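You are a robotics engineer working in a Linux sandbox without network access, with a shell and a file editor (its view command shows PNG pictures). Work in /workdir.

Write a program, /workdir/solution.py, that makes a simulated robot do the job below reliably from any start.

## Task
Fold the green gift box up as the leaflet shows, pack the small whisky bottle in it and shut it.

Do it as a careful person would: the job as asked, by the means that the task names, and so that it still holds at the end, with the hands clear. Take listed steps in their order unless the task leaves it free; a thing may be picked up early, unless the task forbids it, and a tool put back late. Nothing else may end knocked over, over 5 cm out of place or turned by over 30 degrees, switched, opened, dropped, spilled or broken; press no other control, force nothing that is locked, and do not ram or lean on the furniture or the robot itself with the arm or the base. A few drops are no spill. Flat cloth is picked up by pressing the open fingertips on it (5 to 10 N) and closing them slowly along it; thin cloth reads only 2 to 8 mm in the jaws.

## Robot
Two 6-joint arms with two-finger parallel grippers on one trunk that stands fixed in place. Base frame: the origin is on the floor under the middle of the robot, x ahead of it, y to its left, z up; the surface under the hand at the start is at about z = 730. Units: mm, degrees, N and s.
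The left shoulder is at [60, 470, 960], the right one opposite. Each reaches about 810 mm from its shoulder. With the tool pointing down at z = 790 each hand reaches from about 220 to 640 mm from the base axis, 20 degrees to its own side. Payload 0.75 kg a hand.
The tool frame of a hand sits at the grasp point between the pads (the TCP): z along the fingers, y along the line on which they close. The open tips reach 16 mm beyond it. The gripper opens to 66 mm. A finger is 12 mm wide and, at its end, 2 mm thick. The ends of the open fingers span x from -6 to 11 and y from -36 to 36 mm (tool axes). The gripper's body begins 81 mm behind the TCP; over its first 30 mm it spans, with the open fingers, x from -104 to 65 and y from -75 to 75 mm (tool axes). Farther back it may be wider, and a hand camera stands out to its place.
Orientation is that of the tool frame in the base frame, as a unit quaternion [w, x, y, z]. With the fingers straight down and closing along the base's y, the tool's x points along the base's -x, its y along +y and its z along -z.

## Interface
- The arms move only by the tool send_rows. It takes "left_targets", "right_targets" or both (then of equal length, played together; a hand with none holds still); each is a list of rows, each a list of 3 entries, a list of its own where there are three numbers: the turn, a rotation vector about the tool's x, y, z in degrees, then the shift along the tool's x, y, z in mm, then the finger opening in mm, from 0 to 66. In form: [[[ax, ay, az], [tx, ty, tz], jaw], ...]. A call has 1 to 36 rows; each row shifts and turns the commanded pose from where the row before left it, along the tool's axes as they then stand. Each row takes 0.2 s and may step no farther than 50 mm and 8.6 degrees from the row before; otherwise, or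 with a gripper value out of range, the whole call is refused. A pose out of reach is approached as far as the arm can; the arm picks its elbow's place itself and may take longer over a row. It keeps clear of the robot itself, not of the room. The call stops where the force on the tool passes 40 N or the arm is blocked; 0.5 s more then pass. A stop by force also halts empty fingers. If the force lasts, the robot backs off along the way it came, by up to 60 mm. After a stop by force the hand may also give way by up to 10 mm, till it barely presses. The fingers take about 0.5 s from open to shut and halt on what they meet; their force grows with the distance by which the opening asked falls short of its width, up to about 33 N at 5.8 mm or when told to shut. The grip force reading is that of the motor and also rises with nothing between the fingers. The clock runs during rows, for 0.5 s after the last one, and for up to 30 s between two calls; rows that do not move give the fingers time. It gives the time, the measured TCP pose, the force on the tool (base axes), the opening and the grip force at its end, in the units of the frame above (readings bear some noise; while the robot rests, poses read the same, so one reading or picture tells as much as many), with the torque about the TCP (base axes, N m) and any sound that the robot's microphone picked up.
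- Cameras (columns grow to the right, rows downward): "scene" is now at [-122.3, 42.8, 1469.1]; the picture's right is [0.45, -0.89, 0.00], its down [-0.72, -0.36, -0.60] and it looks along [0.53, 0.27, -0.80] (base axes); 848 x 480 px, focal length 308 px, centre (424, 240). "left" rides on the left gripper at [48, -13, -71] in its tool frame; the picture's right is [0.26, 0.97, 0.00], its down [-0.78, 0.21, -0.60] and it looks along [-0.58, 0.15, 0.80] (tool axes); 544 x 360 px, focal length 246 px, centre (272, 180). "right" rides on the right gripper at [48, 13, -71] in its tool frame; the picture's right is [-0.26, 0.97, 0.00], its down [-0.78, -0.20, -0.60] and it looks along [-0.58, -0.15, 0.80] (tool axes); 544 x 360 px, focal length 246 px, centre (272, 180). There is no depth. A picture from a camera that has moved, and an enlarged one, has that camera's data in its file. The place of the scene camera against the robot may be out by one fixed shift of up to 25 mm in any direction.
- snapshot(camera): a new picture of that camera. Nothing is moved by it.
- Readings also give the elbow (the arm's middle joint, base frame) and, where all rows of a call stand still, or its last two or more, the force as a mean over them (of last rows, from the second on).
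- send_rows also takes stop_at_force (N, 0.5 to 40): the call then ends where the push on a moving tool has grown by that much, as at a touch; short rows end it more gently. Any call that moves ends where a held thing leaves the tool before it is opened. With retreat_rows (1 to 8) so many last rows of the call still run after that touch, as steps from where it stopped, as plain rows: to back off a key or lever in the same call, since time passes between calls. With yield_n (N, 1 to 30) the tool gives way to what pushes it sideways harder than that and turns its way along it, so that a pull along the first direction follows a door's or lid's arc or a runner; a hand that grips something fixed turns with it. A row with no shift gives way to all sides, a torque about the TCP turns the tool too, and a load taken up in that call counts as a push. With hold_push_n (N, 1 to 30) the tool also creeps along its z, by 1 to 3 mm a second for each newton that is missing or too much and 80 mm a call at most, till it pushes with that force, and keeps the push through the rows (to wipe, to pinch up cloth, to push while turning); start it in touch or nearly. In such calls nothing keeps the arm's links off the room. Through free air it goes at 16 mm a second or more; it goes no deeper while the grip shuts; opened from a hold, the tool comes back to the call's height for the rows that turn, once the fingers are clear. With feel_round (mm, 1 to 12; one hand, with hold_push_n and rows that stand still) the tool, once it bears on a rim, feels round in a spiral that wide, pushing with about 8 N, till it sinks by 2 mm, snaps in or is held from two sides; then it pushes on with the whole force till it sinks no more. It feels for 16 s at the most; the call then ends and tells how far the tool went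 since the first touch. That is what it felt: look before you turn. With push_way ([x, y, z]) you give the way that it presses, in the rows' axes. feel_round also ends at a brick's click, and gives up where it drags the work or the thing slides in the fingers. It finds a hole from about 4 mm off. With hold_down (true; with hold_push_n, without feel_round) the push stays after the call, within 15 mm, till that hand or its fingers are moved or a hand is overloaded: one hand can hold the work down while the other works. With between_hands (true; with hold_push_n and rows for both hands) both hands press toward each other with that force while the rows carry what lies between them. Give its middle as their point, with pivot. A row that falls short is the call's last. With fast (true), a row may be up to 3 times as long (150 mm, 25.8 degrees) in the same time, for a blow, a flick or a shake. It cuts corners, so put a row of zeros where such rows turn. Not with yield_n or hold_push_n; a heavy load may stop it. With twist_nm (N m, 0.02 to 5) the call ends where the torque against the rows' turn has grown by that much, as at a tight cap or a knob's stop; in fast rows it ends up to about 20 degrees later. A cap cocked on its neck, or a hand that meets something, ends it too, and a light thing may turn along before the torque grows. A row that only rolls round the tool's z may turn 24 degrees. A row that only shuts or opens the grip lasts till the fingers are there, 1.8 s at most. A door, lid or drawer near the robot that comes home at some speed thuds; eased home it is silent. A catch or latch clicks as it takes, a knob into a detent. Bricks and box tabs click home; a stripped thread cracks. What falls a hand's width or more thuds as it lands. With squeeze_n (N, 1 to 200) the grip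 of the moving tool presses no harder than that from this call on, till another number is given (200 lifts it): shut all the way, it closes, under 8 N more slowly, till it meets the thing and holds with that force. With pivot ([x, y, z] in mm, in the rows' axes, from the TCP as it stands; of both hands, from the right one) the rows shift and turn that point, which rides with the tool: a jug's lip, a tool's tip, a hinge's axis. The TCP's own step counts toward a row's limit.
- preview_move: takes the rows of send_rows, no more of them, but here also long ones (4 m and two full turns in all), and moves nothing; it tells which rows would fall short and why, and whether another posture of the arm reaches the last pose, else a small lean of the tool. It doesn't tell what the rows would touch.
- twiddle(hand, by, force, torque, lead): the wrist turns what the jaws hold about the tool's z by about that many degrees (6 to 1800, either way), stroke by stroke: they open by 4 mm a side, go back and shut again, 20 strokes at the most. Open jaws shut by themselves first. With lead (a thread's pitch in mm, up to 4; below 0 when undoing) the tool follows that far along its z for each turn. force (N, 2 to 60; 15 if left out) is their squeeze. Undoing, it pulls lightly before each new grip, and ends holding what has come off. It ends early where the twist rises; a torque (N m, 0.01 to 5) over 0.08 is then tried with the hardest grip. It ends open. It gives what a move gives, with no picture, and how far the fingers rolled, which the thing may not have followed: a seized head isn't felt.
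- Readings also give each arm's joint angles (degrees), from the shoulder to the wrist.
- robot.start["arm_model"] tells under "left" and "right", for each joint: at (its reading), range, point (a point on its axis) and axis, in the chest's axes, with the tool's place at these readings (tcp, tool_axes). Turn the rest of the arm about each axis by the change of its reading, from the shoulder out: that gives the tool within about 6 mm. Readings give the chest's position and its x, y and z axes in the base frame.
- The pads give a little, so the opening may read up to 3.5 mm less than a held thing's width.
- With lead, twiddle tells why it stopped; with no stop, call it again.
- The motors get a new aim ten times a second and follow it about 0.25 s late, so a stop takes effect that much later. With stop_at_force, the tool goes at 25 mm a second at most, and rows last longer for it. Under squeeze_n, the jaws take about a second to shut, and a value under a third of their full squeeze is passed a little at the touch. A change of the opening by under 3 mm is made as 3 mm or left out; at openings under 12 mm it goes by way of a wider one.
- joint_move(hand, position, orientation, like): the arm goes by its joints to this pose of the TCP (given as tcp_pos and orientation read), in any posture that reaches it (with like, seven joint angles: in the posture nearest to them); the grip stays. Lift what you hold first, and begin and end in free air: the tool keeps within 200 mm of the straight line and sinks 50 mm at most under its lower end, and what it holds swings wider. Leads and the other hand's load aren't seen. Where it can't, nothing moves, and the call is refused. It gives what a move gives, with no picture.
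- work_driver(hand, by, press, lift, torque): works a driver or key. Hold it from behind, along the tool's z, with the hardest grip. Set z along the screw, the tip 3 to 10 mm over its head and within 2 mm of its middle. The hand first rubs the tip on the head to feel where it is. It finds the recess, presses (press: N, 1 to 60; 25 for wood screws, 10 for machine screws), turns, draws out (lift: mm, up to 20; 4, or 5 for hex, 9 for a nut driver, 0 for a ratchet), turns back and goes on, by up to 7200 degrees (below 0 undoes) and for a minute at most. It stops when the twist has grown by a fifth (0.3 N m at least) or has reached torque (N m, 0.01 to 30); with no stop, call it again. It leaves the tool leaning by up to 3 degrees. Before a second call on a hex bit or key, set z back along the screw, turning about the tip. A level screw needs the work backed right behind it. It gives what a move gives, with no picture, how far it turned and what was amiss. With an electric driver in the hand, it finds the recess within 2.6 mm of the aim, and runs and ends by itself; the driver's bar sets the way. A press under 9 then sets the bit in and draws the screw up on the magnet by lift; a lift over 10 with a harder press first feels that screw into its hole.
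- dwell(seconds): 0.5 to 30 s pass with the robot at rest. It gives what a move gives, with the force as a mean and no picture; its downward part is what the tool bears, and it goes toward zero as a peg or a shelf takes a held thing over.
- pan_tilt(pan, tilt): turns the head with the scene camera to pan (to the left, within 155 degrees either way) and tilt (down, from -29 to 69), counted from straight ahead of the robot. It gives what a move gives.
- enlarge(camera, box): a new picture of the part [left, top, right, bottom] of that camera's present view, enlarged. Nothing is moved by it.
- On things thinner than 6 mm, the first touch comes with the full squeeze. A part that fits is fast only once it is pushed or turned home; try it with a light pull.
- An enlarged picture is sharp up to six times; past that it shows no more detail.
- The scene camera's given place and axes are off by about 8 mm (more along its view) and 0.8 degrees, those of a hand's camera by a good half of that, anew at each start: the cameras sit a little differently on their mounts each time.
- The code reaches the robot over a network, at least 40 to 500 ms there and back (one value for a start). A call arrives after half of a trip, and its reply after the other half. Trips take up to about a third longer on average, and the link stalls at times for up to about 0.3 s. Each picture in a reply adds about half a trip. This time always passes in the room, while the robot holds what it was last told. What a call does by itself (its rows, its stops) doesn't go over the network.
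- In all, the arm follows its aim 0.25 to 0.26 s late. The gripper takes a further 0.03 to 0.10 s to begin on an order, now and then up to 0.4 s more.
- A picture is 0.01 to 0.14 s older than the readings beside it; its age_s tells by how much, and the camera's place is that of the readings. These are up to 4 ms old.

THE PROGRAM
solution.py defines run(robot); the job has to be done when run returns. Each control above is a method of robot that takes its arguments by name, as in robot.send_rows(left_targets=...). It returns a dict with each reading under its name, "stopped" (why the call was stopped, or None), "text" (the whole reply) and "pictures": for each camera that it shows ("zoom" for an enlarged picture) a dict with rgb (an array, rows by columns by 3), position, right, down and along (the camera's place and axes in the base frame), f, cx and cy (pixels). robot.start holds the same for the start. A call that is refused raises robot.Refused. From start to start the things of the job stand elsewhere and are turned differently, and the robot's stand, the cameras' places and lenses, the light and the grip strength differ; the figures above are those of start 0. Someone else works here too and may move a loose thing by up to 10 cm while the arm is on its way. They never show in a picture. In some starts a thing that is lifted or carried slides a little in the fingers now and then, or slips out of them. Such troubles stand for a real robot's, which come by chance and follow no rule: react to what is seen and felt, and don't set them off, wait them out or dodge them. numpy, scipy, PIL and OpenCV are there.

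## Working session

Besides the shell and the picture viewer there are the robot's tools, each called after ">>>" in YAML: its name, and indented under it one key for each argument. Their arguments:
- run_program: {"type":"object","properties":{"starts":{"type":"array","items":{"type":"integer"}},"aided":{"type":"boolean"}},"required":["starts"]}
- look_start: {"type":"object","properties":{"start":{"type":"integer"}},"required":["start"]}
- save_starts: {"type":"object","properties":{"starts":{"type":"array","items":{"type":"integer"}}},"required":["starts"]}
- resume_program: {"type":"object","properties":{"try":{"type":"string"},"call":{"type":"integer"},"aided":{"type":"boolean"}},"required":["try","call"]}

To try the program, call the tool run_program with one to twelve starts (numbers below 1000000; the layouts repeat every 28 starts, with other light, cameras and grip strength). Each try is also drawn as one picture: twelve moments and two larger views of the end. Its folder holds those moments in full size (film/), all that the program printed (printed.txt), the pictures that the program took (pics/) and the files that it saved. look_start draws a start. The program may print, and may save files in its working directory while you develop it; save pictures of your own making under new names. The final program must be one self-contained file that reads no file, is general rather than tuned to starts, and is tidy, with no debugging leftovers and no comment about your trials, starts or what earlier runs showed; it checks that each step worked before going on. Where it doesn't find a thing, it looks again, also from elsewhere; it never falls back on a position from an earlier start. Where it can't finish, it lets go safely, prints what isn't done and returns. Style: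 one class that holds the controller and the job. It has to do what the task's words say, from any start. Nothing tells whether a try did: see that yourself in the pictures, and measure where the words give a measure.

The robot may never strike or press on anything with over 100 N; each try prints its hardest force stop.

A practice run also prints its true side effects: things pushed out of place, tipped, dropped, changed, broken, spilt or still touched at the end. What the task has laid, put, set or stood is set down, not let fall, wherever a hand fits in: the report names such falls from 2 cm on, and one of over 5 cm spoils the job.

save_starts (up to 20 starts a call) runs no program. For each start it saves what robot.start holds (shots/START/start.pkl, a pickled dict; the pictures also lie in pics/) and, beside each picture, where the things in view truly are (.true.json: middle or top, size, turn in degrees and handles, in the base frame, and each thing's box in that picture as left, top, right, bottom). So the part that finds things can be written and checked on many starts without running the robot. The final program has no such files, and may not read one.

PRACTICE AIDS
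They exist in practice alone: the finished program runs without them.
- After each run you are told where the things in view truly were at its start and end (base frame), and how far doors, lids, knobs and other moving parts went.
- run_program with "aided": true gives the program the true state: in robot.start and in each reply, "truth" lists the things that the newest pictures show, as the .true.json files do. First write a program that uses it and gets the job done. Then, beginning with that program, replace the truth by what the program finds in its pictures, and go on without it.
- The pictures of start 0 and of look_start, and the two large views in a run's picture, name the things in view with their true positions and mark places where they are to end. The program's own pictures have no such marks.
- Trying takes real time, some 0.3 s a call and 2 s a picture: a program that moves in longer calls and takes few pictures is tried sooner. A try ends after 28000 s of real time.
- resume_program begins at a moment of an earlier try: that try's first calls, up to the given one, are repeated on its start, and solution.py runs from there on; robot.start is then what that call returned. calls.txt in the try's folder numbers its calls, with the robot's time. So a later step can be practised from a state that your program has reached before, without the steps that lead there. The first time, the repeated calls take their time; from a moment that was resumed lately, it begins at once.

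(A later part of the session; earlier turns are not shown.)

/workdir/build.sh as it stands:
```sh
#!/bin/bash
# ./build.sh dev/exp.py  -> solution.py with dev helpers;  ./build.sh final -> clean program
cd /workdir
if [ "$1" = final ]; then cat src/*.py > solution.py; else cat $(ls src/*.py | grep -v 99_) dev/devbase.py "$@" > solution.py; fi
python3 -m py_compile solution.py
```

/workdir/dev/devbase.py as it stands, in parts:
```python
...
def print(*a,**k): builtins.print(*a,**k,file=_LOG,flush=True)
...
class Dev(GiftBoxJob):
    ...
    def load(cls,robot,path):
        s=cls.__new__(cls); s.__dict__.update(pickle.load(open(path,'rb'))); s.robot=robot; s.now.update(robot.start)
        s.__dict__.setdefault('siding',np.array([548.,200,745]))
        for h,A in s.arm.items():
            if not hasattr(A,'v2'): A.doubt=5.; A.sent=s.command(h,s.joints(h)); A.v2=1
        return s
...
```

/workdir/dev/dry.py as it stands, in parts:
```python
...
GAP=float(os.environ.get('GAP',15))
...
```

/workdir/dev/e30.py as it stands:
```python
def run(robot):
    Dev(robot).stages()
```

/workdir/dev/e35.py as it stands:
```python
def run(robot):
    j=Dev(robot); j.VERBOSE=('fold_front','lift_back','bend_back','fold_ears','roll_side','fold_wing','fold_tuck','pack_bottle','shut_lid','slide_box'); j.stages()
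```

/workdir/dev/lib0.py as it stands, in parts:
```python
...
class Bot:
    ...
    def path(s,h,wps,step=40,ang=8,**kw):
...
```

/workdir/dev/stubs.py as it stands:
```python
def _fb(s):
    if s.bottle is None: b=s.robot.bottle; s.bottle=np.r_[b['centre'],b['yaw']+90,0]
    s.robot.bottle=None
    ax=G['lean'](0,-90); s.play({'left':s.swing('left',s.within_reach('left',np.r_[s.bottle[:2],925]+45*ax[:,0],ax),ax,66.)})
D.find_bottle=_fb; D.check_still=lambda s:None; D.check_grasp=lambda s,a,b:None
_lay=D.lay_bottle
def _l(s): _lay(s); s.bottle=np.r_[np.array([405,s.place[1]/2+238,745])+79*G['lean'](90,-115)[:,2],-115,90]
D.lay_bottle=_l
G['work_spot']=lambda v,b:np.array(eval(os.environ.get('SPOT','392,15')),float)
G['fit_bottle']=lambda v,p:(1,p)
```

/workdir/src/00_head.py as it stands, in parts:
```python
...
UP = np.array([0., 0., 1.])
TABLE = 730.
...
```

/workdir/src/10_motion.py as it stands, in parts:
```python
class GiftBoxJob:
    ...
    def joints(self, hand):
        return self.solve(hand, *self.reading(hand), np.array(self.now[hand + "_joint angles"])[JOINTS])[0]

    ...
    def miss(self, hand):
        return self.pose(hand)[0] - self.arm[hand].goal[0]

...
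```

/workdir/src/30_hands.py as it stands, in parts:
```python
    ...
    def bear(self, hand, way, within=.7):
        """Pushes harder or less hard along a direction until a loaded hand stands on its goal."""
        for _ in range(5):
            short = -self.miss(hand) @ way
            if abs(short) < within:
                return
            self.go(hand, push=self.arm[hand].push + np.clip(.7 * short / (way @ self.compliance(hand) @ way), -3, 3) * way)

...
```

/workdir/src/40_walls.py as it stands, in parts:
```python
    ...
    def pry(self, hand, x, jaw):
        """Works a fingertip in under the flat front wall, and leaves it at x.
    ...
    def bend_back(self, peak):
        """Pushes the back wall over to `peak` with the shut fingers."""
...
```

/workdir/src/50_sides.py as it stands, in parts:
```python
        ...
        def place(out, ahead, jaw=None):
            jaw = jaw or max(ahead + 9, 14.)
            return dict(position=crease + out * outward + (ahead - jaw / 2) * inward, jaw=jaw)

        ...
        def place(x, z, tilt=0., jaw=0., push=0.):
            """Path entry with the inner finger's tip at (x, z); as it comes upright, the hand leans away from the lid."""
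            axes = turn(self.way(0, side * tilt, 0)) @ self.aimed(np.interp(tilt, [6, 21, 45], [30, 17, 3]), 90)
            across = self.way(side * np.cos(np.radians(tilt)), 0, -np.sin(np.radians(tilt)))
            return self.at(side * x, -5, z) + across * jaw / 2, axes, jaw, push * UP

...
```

```bash
cd /workdir
python3 - <<'EOF'
import pickle,numpy as np
np.set_printoptions(precision=1,suppress=True,linewidth=200)
for r,a,b in(('059_start2',133,138),('059_start2',183,189),('056_start18',216,220)):
  for e in pickle.load(open(f'runs/{r}/joints.pkl','rb')):
    if a<=e['n']<=b: print(e['n'],e['h'],'F',np.array(e['F']),'push',e['push'],'q',e['q'],'sent-q',e['sent']-e['q'],'way',e['way'])
EOF
ls runs/059_start2/film
```

```text
133 right F [ -7.7 -10.6  15.9] push [ 0.8 -0.  -2.9] q [ 62.5  43.   87.2 -38.   44.9   0.5] sent-q [-0.7  0.5 -0.3 -0.1 -1.1  0.6] way [-1.  1. -1. -1. -1.  1.]
134 right F [-2.2 -4.  10. ] push [ 0.8 -0.  -5.9] q [ 62.1  43.6  87.  -37.8  44.2   0.6] sent-q [-0.3  0.2  0.1  0.4 -0.4  0.5] way [-1.  1. -1. -1. -1.  1.]
135 right F [-1.9 -1.8 10.7] push [ 0.8 -0.  -7.3] q [ 62.   43.7  86.9 -37.7  44.2   0.9] sent-q [-0.3  0.3  0.3  0.5 -0.4  0.3] way [-1.  1. -1. -1. -1.  1.]
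136 right F [-2.3 -4.4 12.7] push [ 0.8 -0.  -8.5] q [ 61.9  43.7  86.8 -37.3  44.2   1. ] sent-q [-0.2  0.3  0.4  0.3 -0.5  0.1] way [-1.  1. -1. -1. -1.  1.]
137 right F [-0.7 -2.7 14.6] push [ 0.8 -0.  -9.4] q [ 61.9  43.7  86.8 -37.2  44.1   1.1] sent-q [-0.2  0.5  0.5  0.5 -0.4  0. ] way [-1.  1. -1. -1. -1.  1.]
138 right F [-1.3 -2.4 15. ] push [  0.8  -0.  -10.3] q [ 61.9  43.8  86.8 -37.2  44.1   1.1] sent-q [-0.1  0.5  0.6  0.6 -0.4  0.1] way [-1.  1. -1. -1. -1.  1.]
183 right F [ 0.8 -5.5 19.9] push [-1.1  0.1 -6.9] q [  37.6   46.8   81.1   39.    50.3 -102.6] sent-q [ 0.9  1.2  1.1 -0.7 -0.9 -0.3] way [ 1.  1.  1.  1. -1. -1.]
184 right F [ 2.  -0.6 19.2] push [-1.6  0.1 -9.9] q [  37.7   46.8   81.4   39.1   49.9 -102.9] sent-q [ 1.   1.5  1.1 -1.5 -0.4 -0.1] way [ 1.  1.  1.  1. -1. -1.]
185 right F [ 0.2 -0.9 20.6] push [ -2.    0.1 -12.8] q [  37.9   46.9   81.4   38.6   49.7 -103. ] sent-q [ 1.   1.8  1.3 -1.7 -0.1 -0. ] way [ 1.  1.  1.  1. -1. -1.]
186 right F [ 1.6 -1.1 22.8] push [ -2.5   0.1 -15.8] q [  38.1   47.    81.3   38.1   49.7 -103. ] sent-q [ 1.   2.   1.6 -1.9 -0.1  0. ] way [ 1.  1.  1.  1. -1. -1.]
187 right F [ 1.8  0.5 22.3] push [ -2.9   0.1 -18.3] q [  38.3   47.    81.3   37.6   49.5 -103. ] sent-q [ 0.9  2.3  1.8 -1.9  0.2 -0. ] way [ 1.  1.  1.  1. -1. -1.]
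188 right F [ 6.3  4.8 22.9] push [ -3.2   0.2 -20.5] q [  38.3   47.2   81.3   37.6   49.4 -103.1] sent-q [ 0.9  2.4  1.9 -2.4  0.4  0.1] way [ 1.  1.  1.  1. -1. -1.]
189 right F [1.4 0.6 2.5] push [-0.  0.  0.] q [  25.1   50.5   77.7   60.5   62.5 -120.6] sent-q [-0.1 -0.9  0.6  0.4 -0.5 -0.4] way [-1.  1.  1.  1. -1. -1.]
216 right F [-2.6 -5.5 10.2] push [-2.1 -0.1 -5.6] q [ 44.7  64.4  44.6  31.8  64.2 -87.1] sent-q [ 1.3  0.   0.7 -0.5 -0.5  0.4] way [ 1.  1. -1. -1. -1.  1.]
217 right F [-3.  -5.4 11.2] push [-2.4 -0.1 -6.6] q [ 44.8  64.7  44.2  31.6  64.3 -86.8] sent-q [ 1.3 -0.2  1.3 -0.5 -0.4  0.1] way [ 1.  1. -1. -1. -1.  1.]
218 right F [ 4.3  0.9 10.1] push [-2.7 -0.1 -7.3] q [ 44.9  64.6  44.5  31.7  64.1 -87. ] sent-q [ 1.4  0.   1.  -0.7 -0.2  0.3] way [ 1.  1. -1. -1. -1.  1.]
219 right F [ 5.1  0.1 10.6] push [-2.8 -0.1 -7.8] q [ 44.9  64.7  44.4  31.5  64.1 -86.9] sent-q [ 1.4  0.   1.2 -0.6 -0.2  0.1] way [ 1.  1. -1. -1. -1.  1.]
220 right F [ 6.5  2.  11.7] push [-2.9 -0.1 -8.1] q [ 44.9  64.6  44.6  31.5  63.9 -86.9] sent-q [ 1.5  0.1  1.  -0.7  0.1  0.2] way [ 1.  1. -1. -1. -1.  1.]
00_263s.png
01_265s.png
02_301s.png
03_318s.png
04_354s.png
05_397s.png
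06_442s.png
07_491s.png
08_547s.png
09_576s.png
10_644s.png
11_695s.png
```

```bash
cd /workdir && python3 - <<'EOF'
import sys; sys.path.insert(0,'dev'); from sub import sub
sub('30','''        shift = np.r_[self.place + [42, 0], TABLE] - middle
''','''        shift = np.r_[self.place[0] + 42, max(self.place[1], -55) if abs(spin) > 12 else self.place[1], TABLE] - middle
''','''One stroke toward the work place: the blank is slid there first and then turned about its middle.''','''One stroke toward the work place: the blank is slid to where both hands reach it, and turned about its middle.''',
'''        for _ in range(5):
            short = -self.miss(hand) @ way
            if abs(short) < within:
''','''        for _ in range(8):
            short = -self.miss(hand) @ way
            if abs(short) < within or self.arm[hand].push @ way > 23:
''','def bear(self, hand, way, within=.7)','def bear(self, hand, way, within=2.)')
sub('60','self.bear(hand, -UP, within=2.)','self.bear(hand, -UP)')
sub('40','np.interp(angle, [60, 120, 160], [0, 2, 7])','np.interp(angle, [60, 120, 160], [0, 2, 8])')
sub('70','{"back": (89, 104)}, lambda n: self.bend_back(171 + 3 * n)','{"back": (90, 106)}, lambda n: self.bend_back(171 + 2 * n)')
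EOF
./build.sh dev/e30.py && (for c in "400,-105 -111 7" "358,-105 -111 21" "400,-54 -61 27" "358,84 89 9" "400,84 89 3" "400,-54 -61 26"; do set -- $c; echo "== $c"; SPOT=$1 GAP=$2 LIM=6 timeout 280 python3 dev/dry.py -q $3; grep -E "^[a-z].*: " /tmp/dry/log.txt | sort | uniq -c; grep -c "== placing" /tmp/dry/log.txt; done) 2>&1 | cut -c1-400
```

```text
== 400,-105 -111 7
7 ok calls 313 time 753 {'hands': (5, 'fold_front', 114), 'box left': (-3, 'fold_wing', 240), 'box right': (-3, 'fold_tuck', 277)}
4
== 358,-105 -111 21
21 ok calls 320 time 772 {'plate right': (2, 'fold_front', 111), 'hands': (5, 'fold_front', 113), 'box left': (-3, 'fold_wing', 247), 'box right': (-3, 'fold_tuck', 284)}
5
== 400,-54 -61 27
27 ok calls 317 time 762 {'hands': (5, 'fold_front', 118), 'box left': (-3, 'fold_wing', 244), 'box right': (-3, 'fold_tuck', 281)}
4
== 358,84 89 9
9 ok calls 326 time 778 {'plate right': (2, 'fold_front', 117), 'hands': (5, 'fold_front', 119), 'box left': (-3, 'fold_wing', 253), 'box right': (-3, 'fold_tuck', 290)}
5
== 400,84 89 3
3 ok calls 317 time 767 {'hands': (5, 'fold_front', 118), 'box left': (-3, 'fold_wing', 244), 'box right': (-3, 'fold_tuck', 281)}
4
== 400,-54 -61 26
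26 ok calls 317 time 758 {'hands': (5, 'fold_front', 118), 'box left': (-3, 'fold_wing', 244), 'box right': (-3, 'fold_tuck', 281)}
4
```

```bash
cd /workdir && python3 - <<'EOF'
import sys; sys.path.insert(0,'dev'); from sub import sub
sub('40','min(4 + 26 * part, 17)','min(4 + 26 * part, 15)','[20, 55], [17, 28]), np.interp(angle, [75, 115], [60, 28])','[20, 55], [15, 28]), np.interp(angle, [75, 115], [64, 28])','self.pry(hand, x, 60.)','self.pry(hand, x, 64.)')
EOF
./build.sh dev/e35.py && SPOT=358,-105 GAP=-111 LIM=9 python3 dev/dry.py -q 21 | cut -c1-400; rm -rf runs/056*/film runs/057*/film runs/058*/film; df -h . | tail -1
```

```text
21 ok calls 320 time 772 {'plate right': (7, 'fold_front', 111), 'hands': (5, 'fold_front', 113), 'box left': (-3, 'fold_wing', 247), 'box right': (-3, 'fold_tuck', 284), 'sing right': (8, 'roll_side', 208)}
/dev/vda        252G  2.4G   79G   3% /
```

>>> run_program:
  starts: [35,49,42,46,55,28,31,50]
  aided: true

```text
start 35: the program ran to its end; ended at 902 s after 465 calls; force stops 0; side effects: none; picture: runs/060_start35/film.png
truly, at the start (base frame, mm): green gift box middle [394.0, -163.0, 731.0], turned -25.0 degrees; small whisky bottle middle [400.0, 105.0, 796.0], turned 4.0 degrees; green gift box inside top [395.0, -159.0, 732.0], turned -25.0 degrees; green gift box front wall middle [364.0, -228.0, 731.0], turned to 0.0 degrees (shut 90.0, open 0.0); green gift box right front ear middle [455.0, -268.0, 731.0], turned to -0.0 degrees (shut 90.0, open 0.0); green gift box right outer wall middle [486.0, -205.0, 731.0], turned to -0.0 degrees (shut 90.0, open 0.0); green gift box right wall top middle [507.0, -215.0, 731.0], turned to 0.0 degrees (shut 90.0, open 0.0); green gift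 box left front ear middle [273.0, -184.0, 731.0], turned to -0.0 degrees (shut 90.0, open 0.0); green gift box left lid wing middle [375.0, 6.0, 731.0], turned to 0.0 degrees (shut 90.0, open 0.0); green gift box right inner wall middle [528.0, -225.0, 731.0], turned to 0.0 degrees (shut 90.0, open 0.0); green gift box left outer wall middle [301.0, -120.0, 731.0], turned to -0.0 degrees (shut 90.0, open 0.0); green gift box back wall middle [424.0, -97.0, 731.0], turned to -0.0 degrees (shut 90.0, open 0.0); green gift box right back ear middle [514.0, -141.0, 731.0], turned to 0.0 degrees (shut 90.0, open 0.0); green gift box left wall top middle [280.0, -110.0, 731.0], turned to 0.0 degrees (shut 90.0, open 0.0); green gift box left back ear middle [333.0, -57.0, 731.0], turned to 0.0 degrees (shut 90.0, open 0.0); green gift box tuck flap middle [482.0, 29.0, 731.0], turned to -0.0 degrees (shut 90.0, open 0.0)
truly, at the end (base frame, mm): green gift box middle [397.0, -23.0, 731.0], turned -91.0 degrees; small whisky bottle middle [561.0, 90.0, 744.0], turned -20.0 degrees; green gift box inside top [401.0, -23.0, 732.0], turned -91.0 degrees; green gift box left lid wing middle [466.0, 49.0, 825.0], turned to 90.4 degrees (shut 90.0, open 0.0); green gift box tuck flap middle [498.0, -24.0, 873.0], turned to 53.8 degrees (shut 90.0, open 0.0); green gift box lid middle [476.0, -23.0, 814.0], turned to -33.5 degrees (shut 90.0, open 0.0); green gift box left wall top middle [397.0, 56.0, 773.0], turned to 88.9 degrees (shut 90.0, open 0.0); end post middle [496.0, 255.0, 753.0], turned 90.0 degrees; green gift box right lid wing middle [464.0, -96.0, 825.0], turned to 89.4 degrees (shut 90.0, open 0.0); green gift box left outer wall middle [397.0, 58.0, 752.0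], turned to 89.3 degrees (shut 90.0, open 0.0); green gift box left inner wall middle [397.0, 53.0, 753.0], turned to 90.1 degrees (shut 90.0, open 0.0); green gift box right wall top middle [396.0, -101.0, 773.0], turned to 91.3 degrees (shut 90.0, open 0.0); green gift box right outer wall middle [396.0, -104.0, 752.0], turned to 89.3 degrees (shut 90.0, open 0.0); green gift box back wall middle [448.0, -23.0, 752.0], turned to 89.5 degrees (shut 90.0, open 0.0); green gift box right inner wall middle [396.0, -98.0, 753.0], turned to 87.7 degrees (shut 90.0, open 0.0); end post middle [496.0, 335.0, 753.0], turned 90.0 degrees
truly, parts that move: green gift box front wall turns from 90 (shut) to 0 (open) degrees: 0 at the start, 0 to 163 on the way, 90.1 at the end; green gift box right front ear turns from 90 (shut) to 0 (open) degrees: -0 at the start, -75.2 to 161.5 on the way, 89.4 at the end; green gift box right outer wall turns from 90 (shut) to 0 (open) degrees: -0 at the start, -0.3 to 90.4 on the way, 89.3 at the end; green gift box right wall top turns from 90 (shut) to 0 (open) degrees: 0 at the start, -1.1 to 102.1 on the way, 91.3 at the end; green gift box left front ear turns from 90 (shut) to 0 (open) degrees: -0 at the start, -75.2 to 156.8 on the way, 89.4 at the end; green gift box left lid wing turns from 90 (shut) to 0 (open) degrees: 0 at the start, 0 to 171.1 on the way, 90.4 at the end; green gift box right inner wall turns from 90 (shut) to 0 (open) degrees: 0 at the start, -1 to 108.2 on the way, 87.7 at the end; green gift box left outer wall turns from 90 (shut) to 0 (open) degrees: -0 at the start, -0.2 to 90.5 on the way, 89.3 at the end

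start 49: the program ran to its end; ended at 1030 s after 471 calls; force stops 0; side effects: none; picture: runs/060_start49/film.png
truly, at the start (base frame, mm): green gift box middle [348.0, -166.0, 731.0], turned -125.0 degrees; small whisky bottle middle [363.0, 33.0, 796.0], turned 7.0 degrees; green gift box inside top [351.0, -169.0, 732.0], turned -125.0 degrees; green gift box left front ear middle [346.0, -44.0, 731.0], turned to -0.0 degrees (shut 90.0, open 0.0); green gift box left inner wall middle [432.0, -45.0, 731.0], turned to 0.0 degrees (shut 90.0, open 0.0); green gift box left wall top middle [419.0, -63.0, 731.0], turned to 0.0 degrees (shut 90.0, open 0.0); green gift box right lid wing middle [418.0, -321.0, 731.0], turned to 0.0 degrees (shut 90.0, open 0.0); green gift box left outer wall middle [406.0, -82.0, 731.0], turned to -0.0 degrees (shut 90.0, open 0.0); folded red t-shirt middle [402.0, -614.0, 759.0], turned -89.0 degrees; folded red t-shirt middle [419.0, -609.0, 739.0], turned -91.0 degrees; green gift box right back ear middle [349.0, -289.0, 731.0], turned to 0.0 degrees (shut 90.0, open 0.0); green gift box front wall middle [289.0, -126.0, 731.0], turned to 0.0 degrees (shut 90.0, open 0.0); end post middle [446.0, 255.0, 753.0], turned 90.0 degrees; green gift box tuck flap middle [521.0, -286.0, 731.0], turned to -0.0 degrees (shut 90.0, open 0.0); green gift box left back ear middle [462.0, -124.0, 731.0], turned to 0.0 degrees (shut 90.0, open 0.0); green gift box lid middle [465.0, -247.0, 731.0], turned to -0.0 degrees (shut 90.0, open 0.0)
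truly, at the end (base frame, mm): green gift box inside top [376.0, -18.0, 732.0], turned -87.0 degrees; end post middle [446.0, 255.0, 753.0], turned 90.0 degrees; end post middle [446.0, 335.0, 753.0], turned 90.0 degrees; brass finial middle [263.0, 280.0, 743.0], turned 90.0 degrees; green gift box right wall top middle [375.0, -97.0, 773.0], turned to 95.8 degrees (shut 90.0, open 0.0); brass finial middle [263.0, 350.0, 743.0], turned 90.0 degrees; green gift box right outer wall middle [375.0, -99.0, 752.0], turned to 89.4 degrees (shut 90.0, open 0.0); green gift box right lid wing middle [373.0, -91.0, 756.0], turned to 90.9 degrees (shut 90.0, open 0.0); green gift box right inner wall middle [375.0, -94.0, 752.0], turned to 83.2 degrees (shut 90.0, open 0.0); green gift box left wall top middle [368.0, 60.0, 773.0], turned to 88.0 degrees (shut 90.0, open 0.0); green gift box left outer wall middle [368.0, 63.0, 752.0], turned to 89.3 degrees (shut 90.0, open 0.0); green gift box left inner wall middle [368.0, 57.0, 753.0], turned to 91.0 degrees (shut 90.0, open 0.0); green gift box left lid wing middle [366.0, 53.0, 756.0], turned to 91.7 degrees (shut 90.0, open 0.0); green gift box lid middle [372.0, -18.0, 771.0], turned to 91.0 degrees (shut 90.0, open 0.0); green gift box front wall middle [320.0, -21.0, 752.0], turned to 89.1 degrees (shut 90.0, open 0.0); green gift box tuck flap middle [322.0, -21.0, 751.0], turned to 88.4 degrees (shut 90.0, open 0.0)
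truly, parts that move: green gift box left front ear turns from 90 (shut) to 0 (open) degrees: -0 at the start, -71.5 to 161.6 on the way, 89.4 at the end; green gift box left inner wall turns from 90 (shut) to 0 (open) degrees: 0 at the start, 0 to 108.1 on the way, 91 at the end; green gift box left wall top turns from 90 (shut) to 0 (open) degrees: 0 at the start, -0.4 to 102.9 on the way, 88 at the end; green gift box right lid wing turns from 90 (shut) to 0 (open) degrees: 0 at the start, 0 to 172 on the way, 90.9 at the end; green gift box left outer wall turns from 90 (shut) to 0 (open) degrees: -0 at the start, -0.1 to 90.5 on the way, 89.3 at the end; green gift box right back ear turns from 90 (shut) to 0 (open) degrees: 0 at the start, -67.8 to 162.1 on the way, 89.4 at the end; green gift box front wall turns from 90 (shut) to 0 (open) degrees: 0 at the start, 0 to 161.9 on the way, 89.1 at the end; green gift box tuck flap turns from 90 (shut) to 0 (open) degrees: -0 at the start, -0 to 113.3 on the way, 88.4 at the end

start 42: the program ran to its end; ended at 1024 s after 512 calls; force stops 0; side effects: none; picture: runs/060_start42/film.png
truly, at the start (base frame, mm): green gift box middle [403.0, -52.0, 731.0], turned -167.0 degrees; small whisky bottle middle [463.0, 115.0, 796.0], turned -65.0 degrees; green gift box inside top [404.0, -56.0, 732.0], turned -167.0 degrees; green gift box right lid wing middle [349.0, -213.0, 731.0], turned to 0.0 degrees (shut 90.0, open 0.0); green gift box lid middle [434.0, -192.0, 731.0], turned to -0.0 degrees (shut 90.0, open 0.0); green gift box back wall middle [419.0, -122.0, 731.0], turned to -0.0 degrees (shut 90.0, open 0.0); green gift box right back ear middle [321.0, -142.0, 731.0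], turned to 0.0 degrees (shut 90.0, open 0.0); end post middle [496.0, 305.0, 753.0], turned 90.0 degrees; green gift box tuck flap middle [449.0, -258.0, 731.0], turned to -0.0 degrees (shut 90.0, open 0.0); green gift box right outer wall middle [304.0, -74.0, 731.0], turned to -0.0 degrees (shut 90.0, open 0.0); green gift box right wall top middle [281.0, -79.0, 731.0], turned to 0.0 degrees (shut 90.0, open 0.0); green gift box left lid wing middle [520.0, -175.0, 731.0], turned to 0.0 degrees (shut 90.0, open 0.0); green gift box right inner wall middle [259.0, -84.0, 731.0], turned to 0.0 degrees (shut 90.0, open 0.0); brass finial middle [313.0, 330.0, 743.0], turned 90.0 degrees; green gift box left back ear middle [516.0, -99.0, 731.0], turned to 0.0 degrees (shut 90.0, open 0.0); end post middle [496.0, 385.0, 753.0], turned 90.0 degrees
truly, at the end (base frame, mm): green gift box middle [378.0, -6.0, 731.0], turned -93.0 degrees; brass finial middle [313.0, 330.0, 743.0], turned 90.0 degrees; end post middle [496.0, 305.0, 753.0], turned 90.0 degrees; green gift box right wall top middle [374.0, -85.0, 773.0], turned to 91.1 degrees (shut 90.0, open 0.0); green gift box left wall top middle [382.0, 73.0, 773.0], turned to 88.4 degrees (shut 90.0, open 0.0); green gift box right lid wing middle [371.0, -78.0, 761.0], turned to 91.9 degrees (shut 90.0, open 0.0); green gift box right outer wall middle [374.0, -87.0, 752.0], turned to 89.3 degrees (shut 90.0, open 0.0); brass finial middle [313.0, 400.0, 743.0], turned 90.0 degrees; green gift box right inner wall middle [374.0, -82.0, 752.0], turned to 87.9 degrees (shut 90.0, open 0.0); end post middle [496.0, 385.0, 753.0], turned 90.0 degrees; green gift box left lid wing middle [378.0, 67.0, 761.0],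 turned to 89.4 degrees (shut 90.0, open 0.0); green gift box left outer wall middle [382.0, 75.0, 752.0], turned to 89.3 degrees (shut 90.0, open 0.0); green gift box left inner wall middle [382.0, 70.0, 753.0], turned to 90.6 degrees (shut 90.0, open 0.0); green gift box lid middle [378.0, -6.0, 776.0], turned to 85.6 degrees (shut 90.0, open 0.0); green gift box tuck flap middle [328.0, -4.0, 760.0], turned to 93.6 degrees (shut 90.0, open 0.0); green gift box back wall middle [428.0, -9.0, 752.0], turned to 91.4 degrees (shut 90.0, open 0.0)
truly, parts that move: green gift box right lid wing turns from 90 (shut) to 0 (open) degrees: 0 at the start, 0 to 172 on the way, 91.9 at the end; green gift box lid turns from 90 (shut) to 0 (open) degrees: -0 at the start, -68.7 to 85.6 on the way, 85.6 at the end; green gift box back wall turns from 90 (shut) to 0 (open) degrees: -0 at the start, -0 to 165.9 on the way, 91.4 at the end; green gift box right back ear turns from 90 (shut) to 0 (open) degrees: 0 at the start, -73.1 to 160.4 on the way, 89.4 at the end; green gift box tuck flap turns from 90 (shut) to 0 (open) degrees: -0 at the start, -0 to 119.1 on the way, 93.6 at the end; green gift box right outer wall turns from 90 (shut) to 0 (open) degrees: -0 at the start, -0.9 to 90.4 on the way, 89.3 at the end; green gift box right wall top turns from 90 (shut) to 0 (open) degrees: 0 at the start, -1.2 to 101.8 on the way, 91.1 at the end; green gift box left lid wing turns from 90 (shut) to 0 (open) degrees: 0 at the start, 0 to 168.7 on the way, 89.4 at the end

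start 46: the program ran to its end; ended at 1012 s after 460 calls; force stops 0; side effects: none; picture: runs/060_start46/film.png
truly, at the start (base frame, mm): green gift box middle [377.0, 49.0, 731.0], turned -51.0 degrees; small whisky bottle middle [440.0, 269.0, 796.0], turned 50.0 degrees; green gift box inside top [380.0, 52.0, 732.0], turned -51.0 degrees; green gift box right front ear middle [386.0, -73.0, 731.0], turned to -0.0 degrees (shut 90.0, open 0.0); green gift box front wall middle [322.0, 4.0, 731.0], turned to 0.0 degrees (shut 90.0, open 0.0); green gift box right outer wall middle [442.0, -30.0, 731.0], turned to -0.0 degrees (shut 90.0, open 0.0); green gift box right wall top middle [457.0, -48.0, 731.0], turned to 0.0 degrees (shut 90.0, open 0.0); green gift box right inner wall middle [471.0, -65.0, 731.0], turned to 0.0 degrees (shut 90.0, open 0.0); green gift box left front ear middle [260.0, 82.0, 731.0], turned to -0.0 degrees (shut 90.0, open 0.0); green gift box right back ear middle [495.0, 16.0, 731.0], turned to 0.0 degrees (shut 90.0, open 0.0); green gift box back wall middle [433.0, 95.0, 731.0], turned to -0.0 degrees (shut 90.0, open 0.0); green gift box left back ear middle [369.0, 171.0, 731.0], turned to 0.0 degrees (shut 90.0, open 0.0); green gift box left outer wall middle [313.0, 128.0, 731.0], turned to -0.0 degrees (shut 90.0, open 0.0); green gift box left inner wall middle [284.0, 164.0, 731.0], turned to 0.0 degrees (shut 90.0, open 0.0); green gift box left lid wing middle [435.0, 209.0, 731.0], turned to 0.0 degrees (shut 90.0, open 0.0); green gift box left wall top middle [298.0, 146.0, 731.0], turned to 0.0 degrees (shut 90.0, open 0.0)
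truly, at the end (base frame, mm): green gift box middle [376.0, 24.0, 731.0], turned -91.0 degrees; green gift box left wall top middle [378.0, 103.0, 773.0], turned to 95.3 degrees (shut 90.0, open 0.0); green gift box left outer wall middle [378.0, 105.0, 752.0], turned to 89.4 degrees (shut 90.0, open 0.0); green gift box left lid wing middle [375.0, 97.0, 758.0], turned to 90.5 degrees (shut 90.0, open 0.0); green gift box left inner wall middle [377.0, 100.0, 752.0], turned to 83.7 degrees (shut 90.0, open 0.0); folded red t-shirt middle [452.0, -414.0, 759.0], turned -89.0 degrees; green gift box right wall top middle [375.0, -54.0, 773.0], turned to 89.5 degrees (shut 90.0, open 0.0); folded red t-shirt middle [469.0, -409.0, 739.0], turned -91.0 degrees; green gift box right outer wall middle [375.0, -57.0, 752.0], turned to 89.3 degrees (shut 90.0, open 0.0); green gift box right lid wing middle [373.0, -47.0, 758.0], turned to 92.4 degrees (shut 90.0, open 0.0); green gift box right inner wall middle [375.0, -51.0, 753.0], turned to 89.5 degrees (shut 90.0, open 0.0); green gift box lid middle [376.0, 24.0, 773.0], turned to 88.8 degrees (shut 90.0, open 0.0); end post middle [496.0, 455.0, 753.0], turned 90.0 degrees; brass finial middle [313.0, 480.0, 743.0], turned 90.0 degrees; green gift box tuck flap middle [327.0, 25.0, 755.0], turned to 90.6 degrees (shut 90.0, open 0.0); green gift box front wall middle [325.0, 25.0, 752.0], turned to 89.3 degrees (shut 90.0, open 0.0)
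truly, parts that move: green gift box right front ear turns from 90 (shut) to 0 (open) degrees: -0 at the start, -70.9 to 159.9 on the way, 89.4 at the end; green gift box front wall turns from 90 (shut) to 0 (open) degrees: 0 at the start, 0 to 161.6 on the way, 89.3 at the end; green gift box right outer wall turns from 90 (shut) to 0 (open) degrees: -0 at the start, -1.1 to 90.2 on the way, 89.3 at the end; green gift box right wall top turns from 90 (shut) to 0 (open) degrees: 0 at the start, -1.2 to 102.3 on the way, 89.5 at the end; green gift box right inner wall turns from 90 (shut) to 0 (open) degrees: 0 at the start, -1 to 107.4 on the way, 89.5 at the end; green gift box left front ear turns from 90 (shut) to 0 (open) degrees: -0 at the start, -70.9 to 160.2 on the way, 89.4 at the end; green gift box right back ear turns from 90 (shut) to 0 (open) degrees: 0 at the start, -75.4 to 157.6 on the way, 89.4 at the end; green gift box back wall turns from 90 (shut) to 0 (open) degrees: -0 at the start, -0 to 166.3 on the way, 91.2 at the end

start 55: the program ran to its end; ended at 1190 s after 610 calls; force stops 1, the hardest at 40 N; side effects: none; picture: runs/060_start55/film.png
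truly, at the start (base frame, mm): green gift box middle [431.0, -166.0, 731.0], turned 26.0 degrees; small whisky bottle middle [455.0, 108.0, 796.0], turned 71.0 degrees; green gift box inside top [429.0, -162.0, 732.0], turned 26.0 degrees; green gift box tuck flap middle [340.0, 24.0, 731.0], turned to -0.0 degrees (shut 90.0, open 0.0); green gift box left front ear middle [371.0, -272.0, 731.0], turned to -0.0 degrees (shut 90.0, open 0.0); green gift box lid middle [369.0, -37.0, 731.0], turned to -0.0 degrees (shut 90.0, open 0.0); green gift box left outer wall middle [339.0, -210.0, 731.0], turned to -0.0 degrees (shut 90.0, open 0.0); green gift box left wall top middle [318.0, -220.0, 731.0], turned to -0.0 degrees (shut 90.0, open 0.0); green gift box front wall middle [462.0, -230.0, 731.0], turned to 0.0 degrees (shut 90.0, open 0.0); green gift box right lid wing middle [447.0, 3.0, 731.0], turned to 0.0 degrees (shut 90.0, open 0.0); green gift box left inner wall middle [297.0, -229.0, 731.0], turned to -0.0 degrees (shut 90.0, open 0.0); green gift box left lid wing middle [289.0, -72.0, 731.0], turned to 0.0 degrees (shut 90.0, open 0.0); green gift box back wall middle [400.0, -101.0, 731.0], turned to -0.0 degrees (shut 90.0, open 0.0); green gift box left back ear middle [310.0, -145.0, 731.0], turned to 0.0 degrees (shut 90.0, open 0.0); green gift box right back ear middle [490.0, -59.0, 731.0], turned to 0.0 degrees (shut 90.0, open 0.0); green gift box right front ear middle [551.0, -186.0, 731.0], turned to -0.0 degrees (shut 90.0, open 0.0)
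truly, at the end (base frame, mm): green gift box middle [386.0, -13.0, 731.0], turned -91.0 degrees; brass finial middle [363.0, 330.0, 743.0], turned 90.0 degrees; green gift box right wall top middle [385.0, -92.0, 773.0], turned to 93.5 degrees (shut 90.0, open 0.0); brass finial middle [363.0, 400.0, 743.0], turned 90.0 degrees; green gift box right outer wall middle [385.0, -94.0, 752.0], turned to 89.4 degrees (shut 90.0, open 0.0); green gift box right lid wing middle [383.0, -85.0, 758.0], turned to 91.7 degrees (shut 90.0, open 0.0); green gift box right inner wall middle [385.0, -89.0, 752.0], turned to 85.5 degrees (shut 90.0, open 0.0); green gift box left wall top middle [387.0, 66.0, 773.0], turned to 88.7 degrees (shut 90.0, open 0.0); end post middle [546.0, 305.0, 753.0], turned 90.0 degrees; green gift box left outer wall middle [387.0, 68.0, 752.0], turned to 89.3 degrees (shut 90.0, open 0.0); green gift box left lid wing middle [384.0, 59.0, 758.0], turned to 90.8 degrees (shut 90.0, open 0.0); green gift box left inner wall middle [387.0, 63.0, 753.0], turned to 90.3 degrees (shut 90.0, open 0.0); end post middle [546.0, 385.0, 753.0], turned 90.0 degrees; green gift box lid middle [386.0, -13.0, 773.0], turned to 88.3 degrees (shut 90.0, open 0.0); green gift box tuck flap middle [337.0, -13.0, 756.0], turned to 91.1 degrees (shut 90.0, open 0.0); green gift box front wall middle [335.0, -12.0, 752.0], turned to 89.3 degrees (shut 90.0, open 0.0)
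truly, parts that move: green gift box tuck flap turns from 90 (shut) to 0 (open) degrees: -0 at the start, -0 to 118.5 on the way, 91.1 at the end; green gift box left front ear turns from 90 (shut) to 0 (open) degrees: -0 at the start, -80.6 to 159.6 on the way, 89.4 at the end; green gift box lid turns from 90 (shut) to 0 (open) degrees: -0 at the start, -68.5 to 88.4 on the way, 88.3 at the end; green gift box left outer wall turns from 90 (shut) to 0 (open) degrees: -0 at the start, -0.9 to 90 on the way, 89.3 at the end; green gift box left wall top turns from 90 (shut) to 0 (open) degrees: -0 at the start, -0.4 to 101.3 on the way, 88.7 at the end; green gift box front wall turns from 90 (shut) to 0 (open) degrees: 0 at the start, 0 to 164.3 on the way, 89.3 at the end; green gift box right lid wing turns from 90 (shut) to 0 (open) degrees: 0 at the start, -1 to 172 on the way, 91.7 at the end; green gift box left inner wall turns from 90 (shut) to 0 (open) degrees: -0 at the start, -0 to 108.2 on the way, 90.3 at the end

start 28: the program ran to its end; ended at 1047 s after 481 calls; force stops 0; side effects: none; picture: runs/060_start28/film.png
truly, at the start (base frame, mm): green gift box middle [355.0, -67.0, 731.0], turned -60.0 degrees; small whisky bottle middle [421.0, 194.0, 796.0], turned 76.0 degrees; green gift box inside top [359.0, -65.0, 732.0], turned -60.0 degrees; green gift box right front ear middle [344.0, -188.0, 731.0], turned to -0.0 degrees (shut 90.0, open 0.0); green gift box right wall top middle [418.0, -175.0, 731.0], turned to 0.0 degrees (shut 90.0, open 0.0); green gift box right outer wall middle [406.0, -155.0, 731.0], turned to -0.0 degrees (shut 90.0, open 0.0); green gift box right inner wall middle [429.0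, -195.0, 731.0], turned to 0.0 degrees (shut 90.0, open 0.0); green gift box front wall middle [293.0, -102.0, 731.0], turned to 0.0 degrees (shut 90.0, open 0.0); green gift box right back ear middle [466.0, -118.0, 731.0], turned to 0.0 degrees (shut 90.0, open 0.0); green gift box left back ear middle [367.0, 55.0, 731.0], turned to 0.0 degrees (shut 90.0, open 0.0); green gift box left inner wall middle [282.0, 62.0, 731.0], turned to 0.0 degrees (shut 90.0, open 0.0); green gift box left wall top middle [293.0, 42.0, 731.0], turned to 0.0 degrees (shut 90.0, open 0.0); green gift box left outer wall middle [305.0, 22.0, 731.0], turned to -0.0 degrees (shut 90.0, open 0.0); green gift box left lid wing middle [438.0, 81.0, 731.0], turned to 0.0 degrees (shut 90.0, open 0.0); green gift box back wall middle [418.0, -31.0, 731.0], turned to -0.0 degrees (shut 90.0, open 0.0); green gift box left front ear middle [245.0, -15.0, 731.0], turned to -0.0 degrees (shut 90.0, open 0.0)
truly, at the end (base frame, mm): green gift box middle [382.0, 6.0, 731.0], turned -90.0 degrees; green gift box inside top [386.0, 6.0, 732.0], turned -90.0 degrees; brass finial middle [313.0, 380.0, 743.0], turned 90.0 degrees; green gift box left wall top middle [382.0, 85.0, 773.0], turned to 87.9 degrees (shut 90.0, open 0.0); green gift box right wall top middle [382.0, -73.0, 773.0], turned to 89.9 degrees (shut 90.0, open 0.0); end post middle [496.0, 355.0, 753.0], turned 90.0 degrees; green gift box left outer wall middle [382.0, 87.0, 752.0], turned to 89.3 degrees (shut 90.0, open 0.0); green gift box left lid wing middle [380.0, 78.0, 757.0], turned to 90.8 degrees (shut 90.0, open 0.0); green gift box left inner wall middle [382.0, 82.0, 753.0], turned to 91.1 degrees (shut 90.0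, open 0.0); green gift box right outer wall middle [382.0, -75.0, 752.0], turned to 89.3 degrees (shut 90.0, open 0.0); green gift box right lid wing middle [380.0, -66.0, 757.0], turned to 92.5 degrees (shut 90.0, open 0.0); green gift box right inner wall middle [382.0, -70.0, 753.0], turned to 89.1 degrees (shut 90.0, open 0.0); brass finial middle [313.0, 450.0, 743.0], turned 90.0 degrees; end post middle [496.0, 435.0, 753.0], turned 90.0 degrees; green gift box lid middle [382.0, 6.0, 772.0], turned to 89.7 degrees (shut 90.0, open 0.0); green gift box tuck flap middle [333.0, 6.0, 753.0], turned to 89.7 degrees (shut 90.0, open 0.0)
truly, parts that move: green gift box right front ear turns from 90 (shut) to 0 (open) degrees: -0 at the start, -76.8 to 161.3 on the way, 89.4 at the end; green gift box right wall top turns from 90 (shut) to 0 (open) degrees: 0 at the start, -0.8 to 102.8 on the way, 89.9 at the end; green gift box right outer wall turns from 90 (shut) to 0 (open) degrees: -0 at the start, -1.1 to 90.5 on the way, 89.3 at the end; green gift box right inner wall turns from 90 (shut) to 0 (open) degrees: 0 at the start, -0.7 to 107.8 on the way, 89.1 at the end; green gift box front wall turns from 90 (shut) to 0 (open) degrees: 0 at the start, 0 to 163.4 on the way, 89.2 at the end; green gift box right back ear turns from 90 (shut) to 0 (open) degrees: 0 at the start, -76.3 to 161.9 on the way, 89.4 at the end; green gift box left back ear turns from 90 (shut) to 0 (open) degrees: 0 at the start, -76.3 to 160.1 on the way, 89.4 at the end; green gift box left inner wall turns from 90 (shut) to 0 (open) degrees: 0 at the start, 0 to 108.1 on the way, 91.1 at the end

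start 31: the program ran to its end; ended at 1142 s after 560 calls; force stops 0; side effects: none; picture: runs/060_start31/film.png
truly, at the start (base frame, mm): green gift box middle [417.0, -8.0, 731.0], turned 163.0 degrees; small whisky bottle middle [400.0, 302.0, 796.0], turned 77.0 degrees; green gift box inside top [416.0, -11.0, 732.0], turned 163.0 degrees; green gift box right back ear middle [301.0, -47.0, 731.0], turned to 0.0 degrees (shut 90.0, open 0.0); green gift box back wall middle [397.0, -77.0, 731.0], turned to -0.0 degrees (shut 90.0, open 0.0); green gift box right lid wing middle [292.0, -122.0, 731.0], turned to 0.0 degrees (shut 90.0, open 0.0); green gift box lid middle [377.0, -145.0, 731.0], turned to -0.0 degrees (shut 90.0, open 0.0); green gift box right outer wall middle [319.0, 21.0, 731.0], turned to -0.0 degrees (shut 90.0, open 0.0); green gift box right wall top middle [297.0, 28.0, 731.0], turned to 0.0 degrees (shut 90.0, open 0.0); green gift box right inner wall middle [275.0, 34.0, 731.0], turned to 0.0 degrees (shut 90.0, open 0.0); green gift box tuck flap middle [357.0, -209.0, 731.0], turned to -0.0 degrees (shut 90.0, open 0.0); green gift box right front ear middle [341.0, 88.0, 731.0], turned to -0.0 degrees (shut 90.0, open 0.0); green gift box left back ear middle [493.0, -103.0, 731.0], turned to 0.0 degrees (shut 90.0, open 0.0); green gift box front wall middle [438.0, 61.0, 731.0], turned to 0.0 degrees (shut 90.0, open 0.0); green gift box left lid wing middle [460.0, -172.0, 731.0], turned to 0.0 degrees (shut 90.0, open 0.0); green gift box left outer wall middle [515.0, -37.0, 731.0], turned to -0.0 degrees (shut 90.0, open 0.0)
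truly, at the end (base frame, mm): green gift box inside top [388.0, 17.0, 732.0], turned -93.0 degrees; green gift box left wall top middle [388.0, 96.0, 773.0], turned to 89.0 degrees (shut 90.0, open 0.0); green gift box left outer wall middle [389.0, 98.0, 752.0], turned to 89.3 degrees (shut 90.0, open 0.0); green gift box left lid wing middle [386.0, 90.0, 757.0], turned to 88.3 degrees (shut 90.0, open 0.0); green gift box left inner wall middle [388.0, 93.0, 753.0], turned to 90.0 degrees (shut 90.0, open 0.0); folded red t-shirt middle [452.0, -414.0, 759.0], turned -89.0 degrees; green gift box right wall top middle [380.0, -61.0, 773.0], turned to 88.4 degrees (shut 90.0, open 0.0); folded red t-shirt middle [469.0, -409.0, 739.0], turned -91.0 degrees; green gift box right outer wall middle [380.0, -64.0, 752.0], turned to 89.3 degrees (shut 90.0, open 0.0); green gift box right lid wing middle [378.0, -55.0, 757.0], turned to 89.9 degrees (shut 90.0, open 0.0); green gift box right inner wall middle [380.0, -58.0, 753.0], turned to 90.6 degrees (shut 90.0, open 0.0); green gift box lid middle [384.0, 17.0, 772.0], turned to 89.2 degrees (shut 90.0, open 0.0); green gift box tuck flap middle [335.0, 20.0, 754.0], turned to 90.2 degrees (shut 90.0, open 0.0); end post middle [496.0, 455.0, 753.0], turned 90.0 degrees; green gift box front wall middle [333.0, 20.0, 752.0], turned to 89.1 degrees (shut 90.0, open 0.0); brass finial middle [313.0, 480.0, 743.0], turned 90.0 degrees
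truly, parts that move: green gift box right back ear turns from 90 (shut) to 0 (open) degrees: 0 at the start, -68 to 159.7 on the way, 89.4 at the end; green gift box back wall turns from 90 (shut) to 0 (open) degrees: -0 at the start, -0.3 to 165.1 on the way, 91.4 at the end; green gift box right lid wing turns from 90 (shut) to 0 (open) degrees: 0 at the start, -1.5 to 172 on the way, 89.9 at the end; green gift box lid turns from 90 (shut) to 0 (open) degrees: -0 at the start, -69 to 89.2 on the way, 89.2 at the end; green gift box right outer wall turns from 90 (shut) to 0 (open) degrees: -0 at the start, -1.2 to 90 on the way, 89.3 at the end; green gift box right wall top turns from 90 (shut) to 0 (open) degrees: 0 at the start, -1.7 to 101.7 on the way, 88.4 at the end; green gift box right inner wall turns from 90 (shut) to 0 (open) degrees: 0 at the start, -1.6 to 108.4 on the way, 90.6 at the end; green gift box tuck flap turns from 90 (shut) to 0 (open) degrees: -0 at the start, -0 to 113.8 on the way, 90.2 at the end

start 50: the program ran to its end; ended at 1086 s after 489 calls; force stops 0; side effects: none; picture: runs/060_start50/film.png
truly, at the start (base frame, mm): green gift box middle [371.0, 53.0, 731.0], turned 41.0 degrees; small whisky bottle middle [411.0, 267.0, 796.0], turned 150.0 degrees; green gift box inside top [369.0, 56.0, 732.0], turned 41.0 degrees; end post middle [446.0, 405.0, 753.0], turned 90.0 degrees; end post middle [446.0, 485.0, 753.0], turned 90.0 degrees; brass finial middle [263.0, 430.0, 743.0], turned 90.0 degrees; green gift box left wall top middle [276.0, -29.0, 731.0], turned to 0.0 degrees (shut 90.0, open 0.0); green gift box left inner wall middle [259.0, -44.0, 731.0], turned to 0.0 degrees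 (shut 90.0, open 0.0); green gift box left outer wall middle [294.0, -13.0, 731.0], turned to -0.0 degrees (shut 90.0, open 0.0); green gift box left front ear middle [342.0, -65.0, 731.0], turned to -0.0 degrees (shut 90.0, open 0.0); green gift box left back ear middle [249.0, 41.0, 731.0], turned to 0.0 degrees (shut 90.0, open 0.0); green gift box right lid wing middle [342.0, 220.0, 731.0], turned to 0.0 degrees (shut 90.0, open 0.0); brass finial middle [263.0, 500.0, 743.0], turned 90.0 degrees; green gift box front wall middle [418.0, -1.0, 731.0], turned to 0.0 degrees (shut 90.0, open 0.0); green gift box back wall middle [324.0, 108.0, 731.0], turned to -0.0 degrees (shut 90.0, open 0.0); green gift box right back ear middle [401.0, 172.0, 731.0], turned to 0.0 degrees (shut 90.0, open 0.0)
truly, at the end (base frame, mm): green gift box middle [374.0, 16.0, 731.0], turned -90.0 degrees; green gift box inside top [378.0, 16.0, 732.0], turned -90.0 degrees; green gift box left wall top middle [374.0, 95.0, 773.0], turned to 88.1 degrees (shut 90.0, open 0.0); green gift box left outer wall middle [374.0, 97.0, 752.0], turned to 89.3 degrees (shut 90.0, open 0.0); green gift box left lid wing middle [371.0, 88.0, 757.0], turned to 90.6 degrees (shut 90.0, open 0.0); green gift box left inner wall middle [374.0, 92.0, 753.0], turned to 90.9 degrees (shut 90.0, open 0.0); end post middle [446.0, 405.0, 753.0], turned 90.0 degrees; green gift box right wall top middle [374.0, -63.0, 773.0], turned to 89.7 degrees (shut 90.0, open 0.0); green gift box right outer wall middle [374.0, -65.0, 752.0], turned to 89.3 degrees (shut 90.0, open 0.0); green gift box right lid wing middle [372.0, -57.0, 757.0], turned to 90.3 degrees (shut 90.0, open 0.0); green gift box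 right inner wall middle [374.0, -60.0, 753.0], turned to 89.4 degrees (shut 90.0, open 0.0); green gift box right front ear middle [344.0, -63.0, 751.0], turned to 89.4 degrees (shut 90.0, open 0.0); folded red t-shirt middle [402.0, -464.0, 759.0], turned -89.0 degrees; brass finial middle [263.0, 430.0, 743.0], turned 90.0 degrees; folded red t-shirt middle [419.0, -459.0, 739.0], turned -91.0 degrees; green gift box lid middle [374.0, 16.0, 772.0], turned to 89.3 degrees (shut 90.0, open 0.0)
truly, parts that move: green gift box left wall top turns from 90 (shut) to 0 (open) degrees: 0 at the start, -0.3 to 101.2 on the way, 88.1 at the end; green gift box left inner wall turns from 90 (shut) to 0 (open) degrees: 0 at the start, 0 to 107.9 on the way, 90.9 at the end; green gift box left outer wall turns from 90 (shut) to 0 (open) degrees: -0 at the start, -0.1 to 89.9 on the way, 89.3 at the end; green gift box left front ear turns from 90 (shut) to 0 (open) degrees: -0 at the start, -76.1 to 162.7 on the way, 89.4 at the end; green gift box left back ear turns from 90 (shut) to 0 (open) degrees: 0 at the start, -78.2 to 164.1 on the way, 89.4 at the end; green gift box right lid wing turns from 90 (shut) to 0 (open) degrees: 0 at the start, -1.1 to 172 on the way, 90.3 at the end; green gift box front wall turns from 90 (shut) to 0 (open) degrees: 0 at the start, 0 to 163.1 on the way, 89.2 at the end; green gift box back wall turns from 90 (shut) to 0 (open) degrees: -0 at the start, -0.1 to 166.6 on the way, 91.3 at the end
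```

```bash
cd /workdir && cat > ov <<'EOF'
#!/bin/bash
# overview of a run: ./ov 060
for d in /workdir/runs/$1_start*; do echo "--- ${d##*/}: $(grep -E "==|END|^[a-z].*: |!! stopped|thud" $d/log.txt | sed -E 's/ == / /; s/placing the box/pl/; s/laying the bottle by/lay/; s/ front ear and (left|right) back ear/ ears/; s/the (left|right) side wall/\1 side/; s/packing the bottle/pack/; s/\{.*//' | cut -c1-150 | paste -sd';')"; done
EOF
chmod +x ov; ./ov 060
```

```text
--- 060_start28: #36 lay 0;#66 pl 0;#78 pl 1;#95 pl 2;#139 front 0;#167 back 0;#190 back 0;#220 right ears 0;#251 left ears 0;#251 pl 0;#292 right side 0;#319 left side 0;#347 right wing 0;#370 left wing 0;#397 lid and tuck 0;#422 pack 0;pack: the bottle is not in the hand;#434 pack 1;#452 lid 0;END OK 481 t 1045.4 
--- 060_start31: #36 lay 0;#64 pl 0;#75 pl 1;#93 pl 2;#109 pl 3;#153 front 0;#187 back 0;#212 back 0;#237 right ears 0;#265 left ears 0;#265 pl 0;#302 right side 0;#326 left side 0;#352 right wing 0;#352 pl 0;#389 left wing 0;#411 lid and tuck 0;#432 pack 0;#449 lid 0;lid: the tuck flap does not fold;#467 lid 1;#467 pl 0;lid: the right hand cannot reach [362.  22. 822.];#500 lid 2;lid: the right hand cannot reach [349.  17. 823.];#519 lid 3;#519 pl 0;END OK 560 t 1141.8 
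--- 060_start35: #33 lay 0;#65 pl 0;#77 pl 1;#96 pl 2;#112 pl 3;#161 front 0;#187 back 0;#212 back 0;#240 right ears 0;#267 left ears 0;#297 right side 0;#320 left side 0;#346 right wing 0;#346 pl 0;#384 left wing 0;#408 lid and tuck 0;#427 pack 0;pack: the bottle is not in the hand;#441 pack 1;pack: the left hand cannot reach [559. 104. 845.];#449 pack 2;pack: the left hand cannot reach [559. 104. 845.];#457 pack 3;pack: the left hand cannot reach [559. 104. 845.];END FAILED pack pack did not come right
--- 060_start42: #36 lay 0;#64 pl 0;#73 pl 1;#89 pl 2;#104 pl 3;#148 front 0;#176 back 0;#203 back 0;#233 right ears 0;#265 left ears 0;#293 right side 0;#318 left side 0;#318 pl 0;#357 right wing 0;#357 pl 0;#395 left wing 0;#418 lid and tuck 0;#437 pack 0;#437 pl 0;#468 lid 0;lid: the box has moved under the hand;#483 lid 1;END OK 512 t 1023.0 
--- 060_start46: #33 lay 0;#65 pl 0;#83 pl 1;#128 front 0;#150 back 0;#176 back 0;#200 right ears 0;#230 left ears 0;#258 right side 0;#281 left side 0;#281 pl 0;#315 right wing 0;#315 pl 0;#352 left wing 0;#375 lid and tuck 0;#399 pack 0;#399 pl 0;#432 lid 0;END OK 460 t 1010.8 
--- 060_start49: #33 lay 0;#61 pl 0;#73 pl 1;#89 pl 2;#98 pl 3;#141 front 0;#165 back 0;#187 back 0;#210 right ears 0;#210 pl 0;#246 left ears 0;#272 right side 0;#296 left side 0;#322 right wing 0;#322 pl 0;#357 left wing 0;#380 lid and tuck 0;#401 pack 0;#418 lid 0;#418 pl 0;lid: the left hand cannot reach [446. -16. 735.];#448 lid 1;END OK 471 t 1029.4 
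--- 060_start50: #36 lay 0;#67 pl 0;#77 pl 1;#99 pl 2;#115 pl 3;#131 pl 4;#175 front 0;#200 back 0;#223 back 0;#251 right ears 0;#251 pl 0;#290 left ears 0;#317 right side 0;#341 left side 0;#368 right wing 0;#368 pl 0;#401 left wing 0;#423 lid and tuck 0;#446 pack 0;#463 lid 0;END OK 489 t 1084.7 
--- 060_start55: #36 lay 0;lay: the bottle is not in the hand;#61 lay 1;#76 pl 0;#88 pl 1;#106 pl 2;#123 pl 3;#165 front 0;  !! stopped 178 stopped in row 26 (right hand): the force on the tool passed its limit at 40 N (the readings are from after the stop); the commanded ;front: stopped in row 26 (right hand): the force on the tool passed its limit at 40 N (the readings are from after the stop); the commanded pose is no;#187 front 1;front: the finger has slid over the front wall;#210 front 2;#210 pl 0;#265 back 0;#295 back 0;#321 right ears 0;#321 pl 0;#363 left ears 0;#393 right side 0;#415 left side 0;#441 right wing 0;#441 pl 0;#478 left wing 0;#498 lid and tuck 0;#517 pack 0;#517 pl 0;#546 lid 0;lid: the tuck flap does not fold;#567 lid 1;#567 pl 0;END OK 610 t 1189.5 
```

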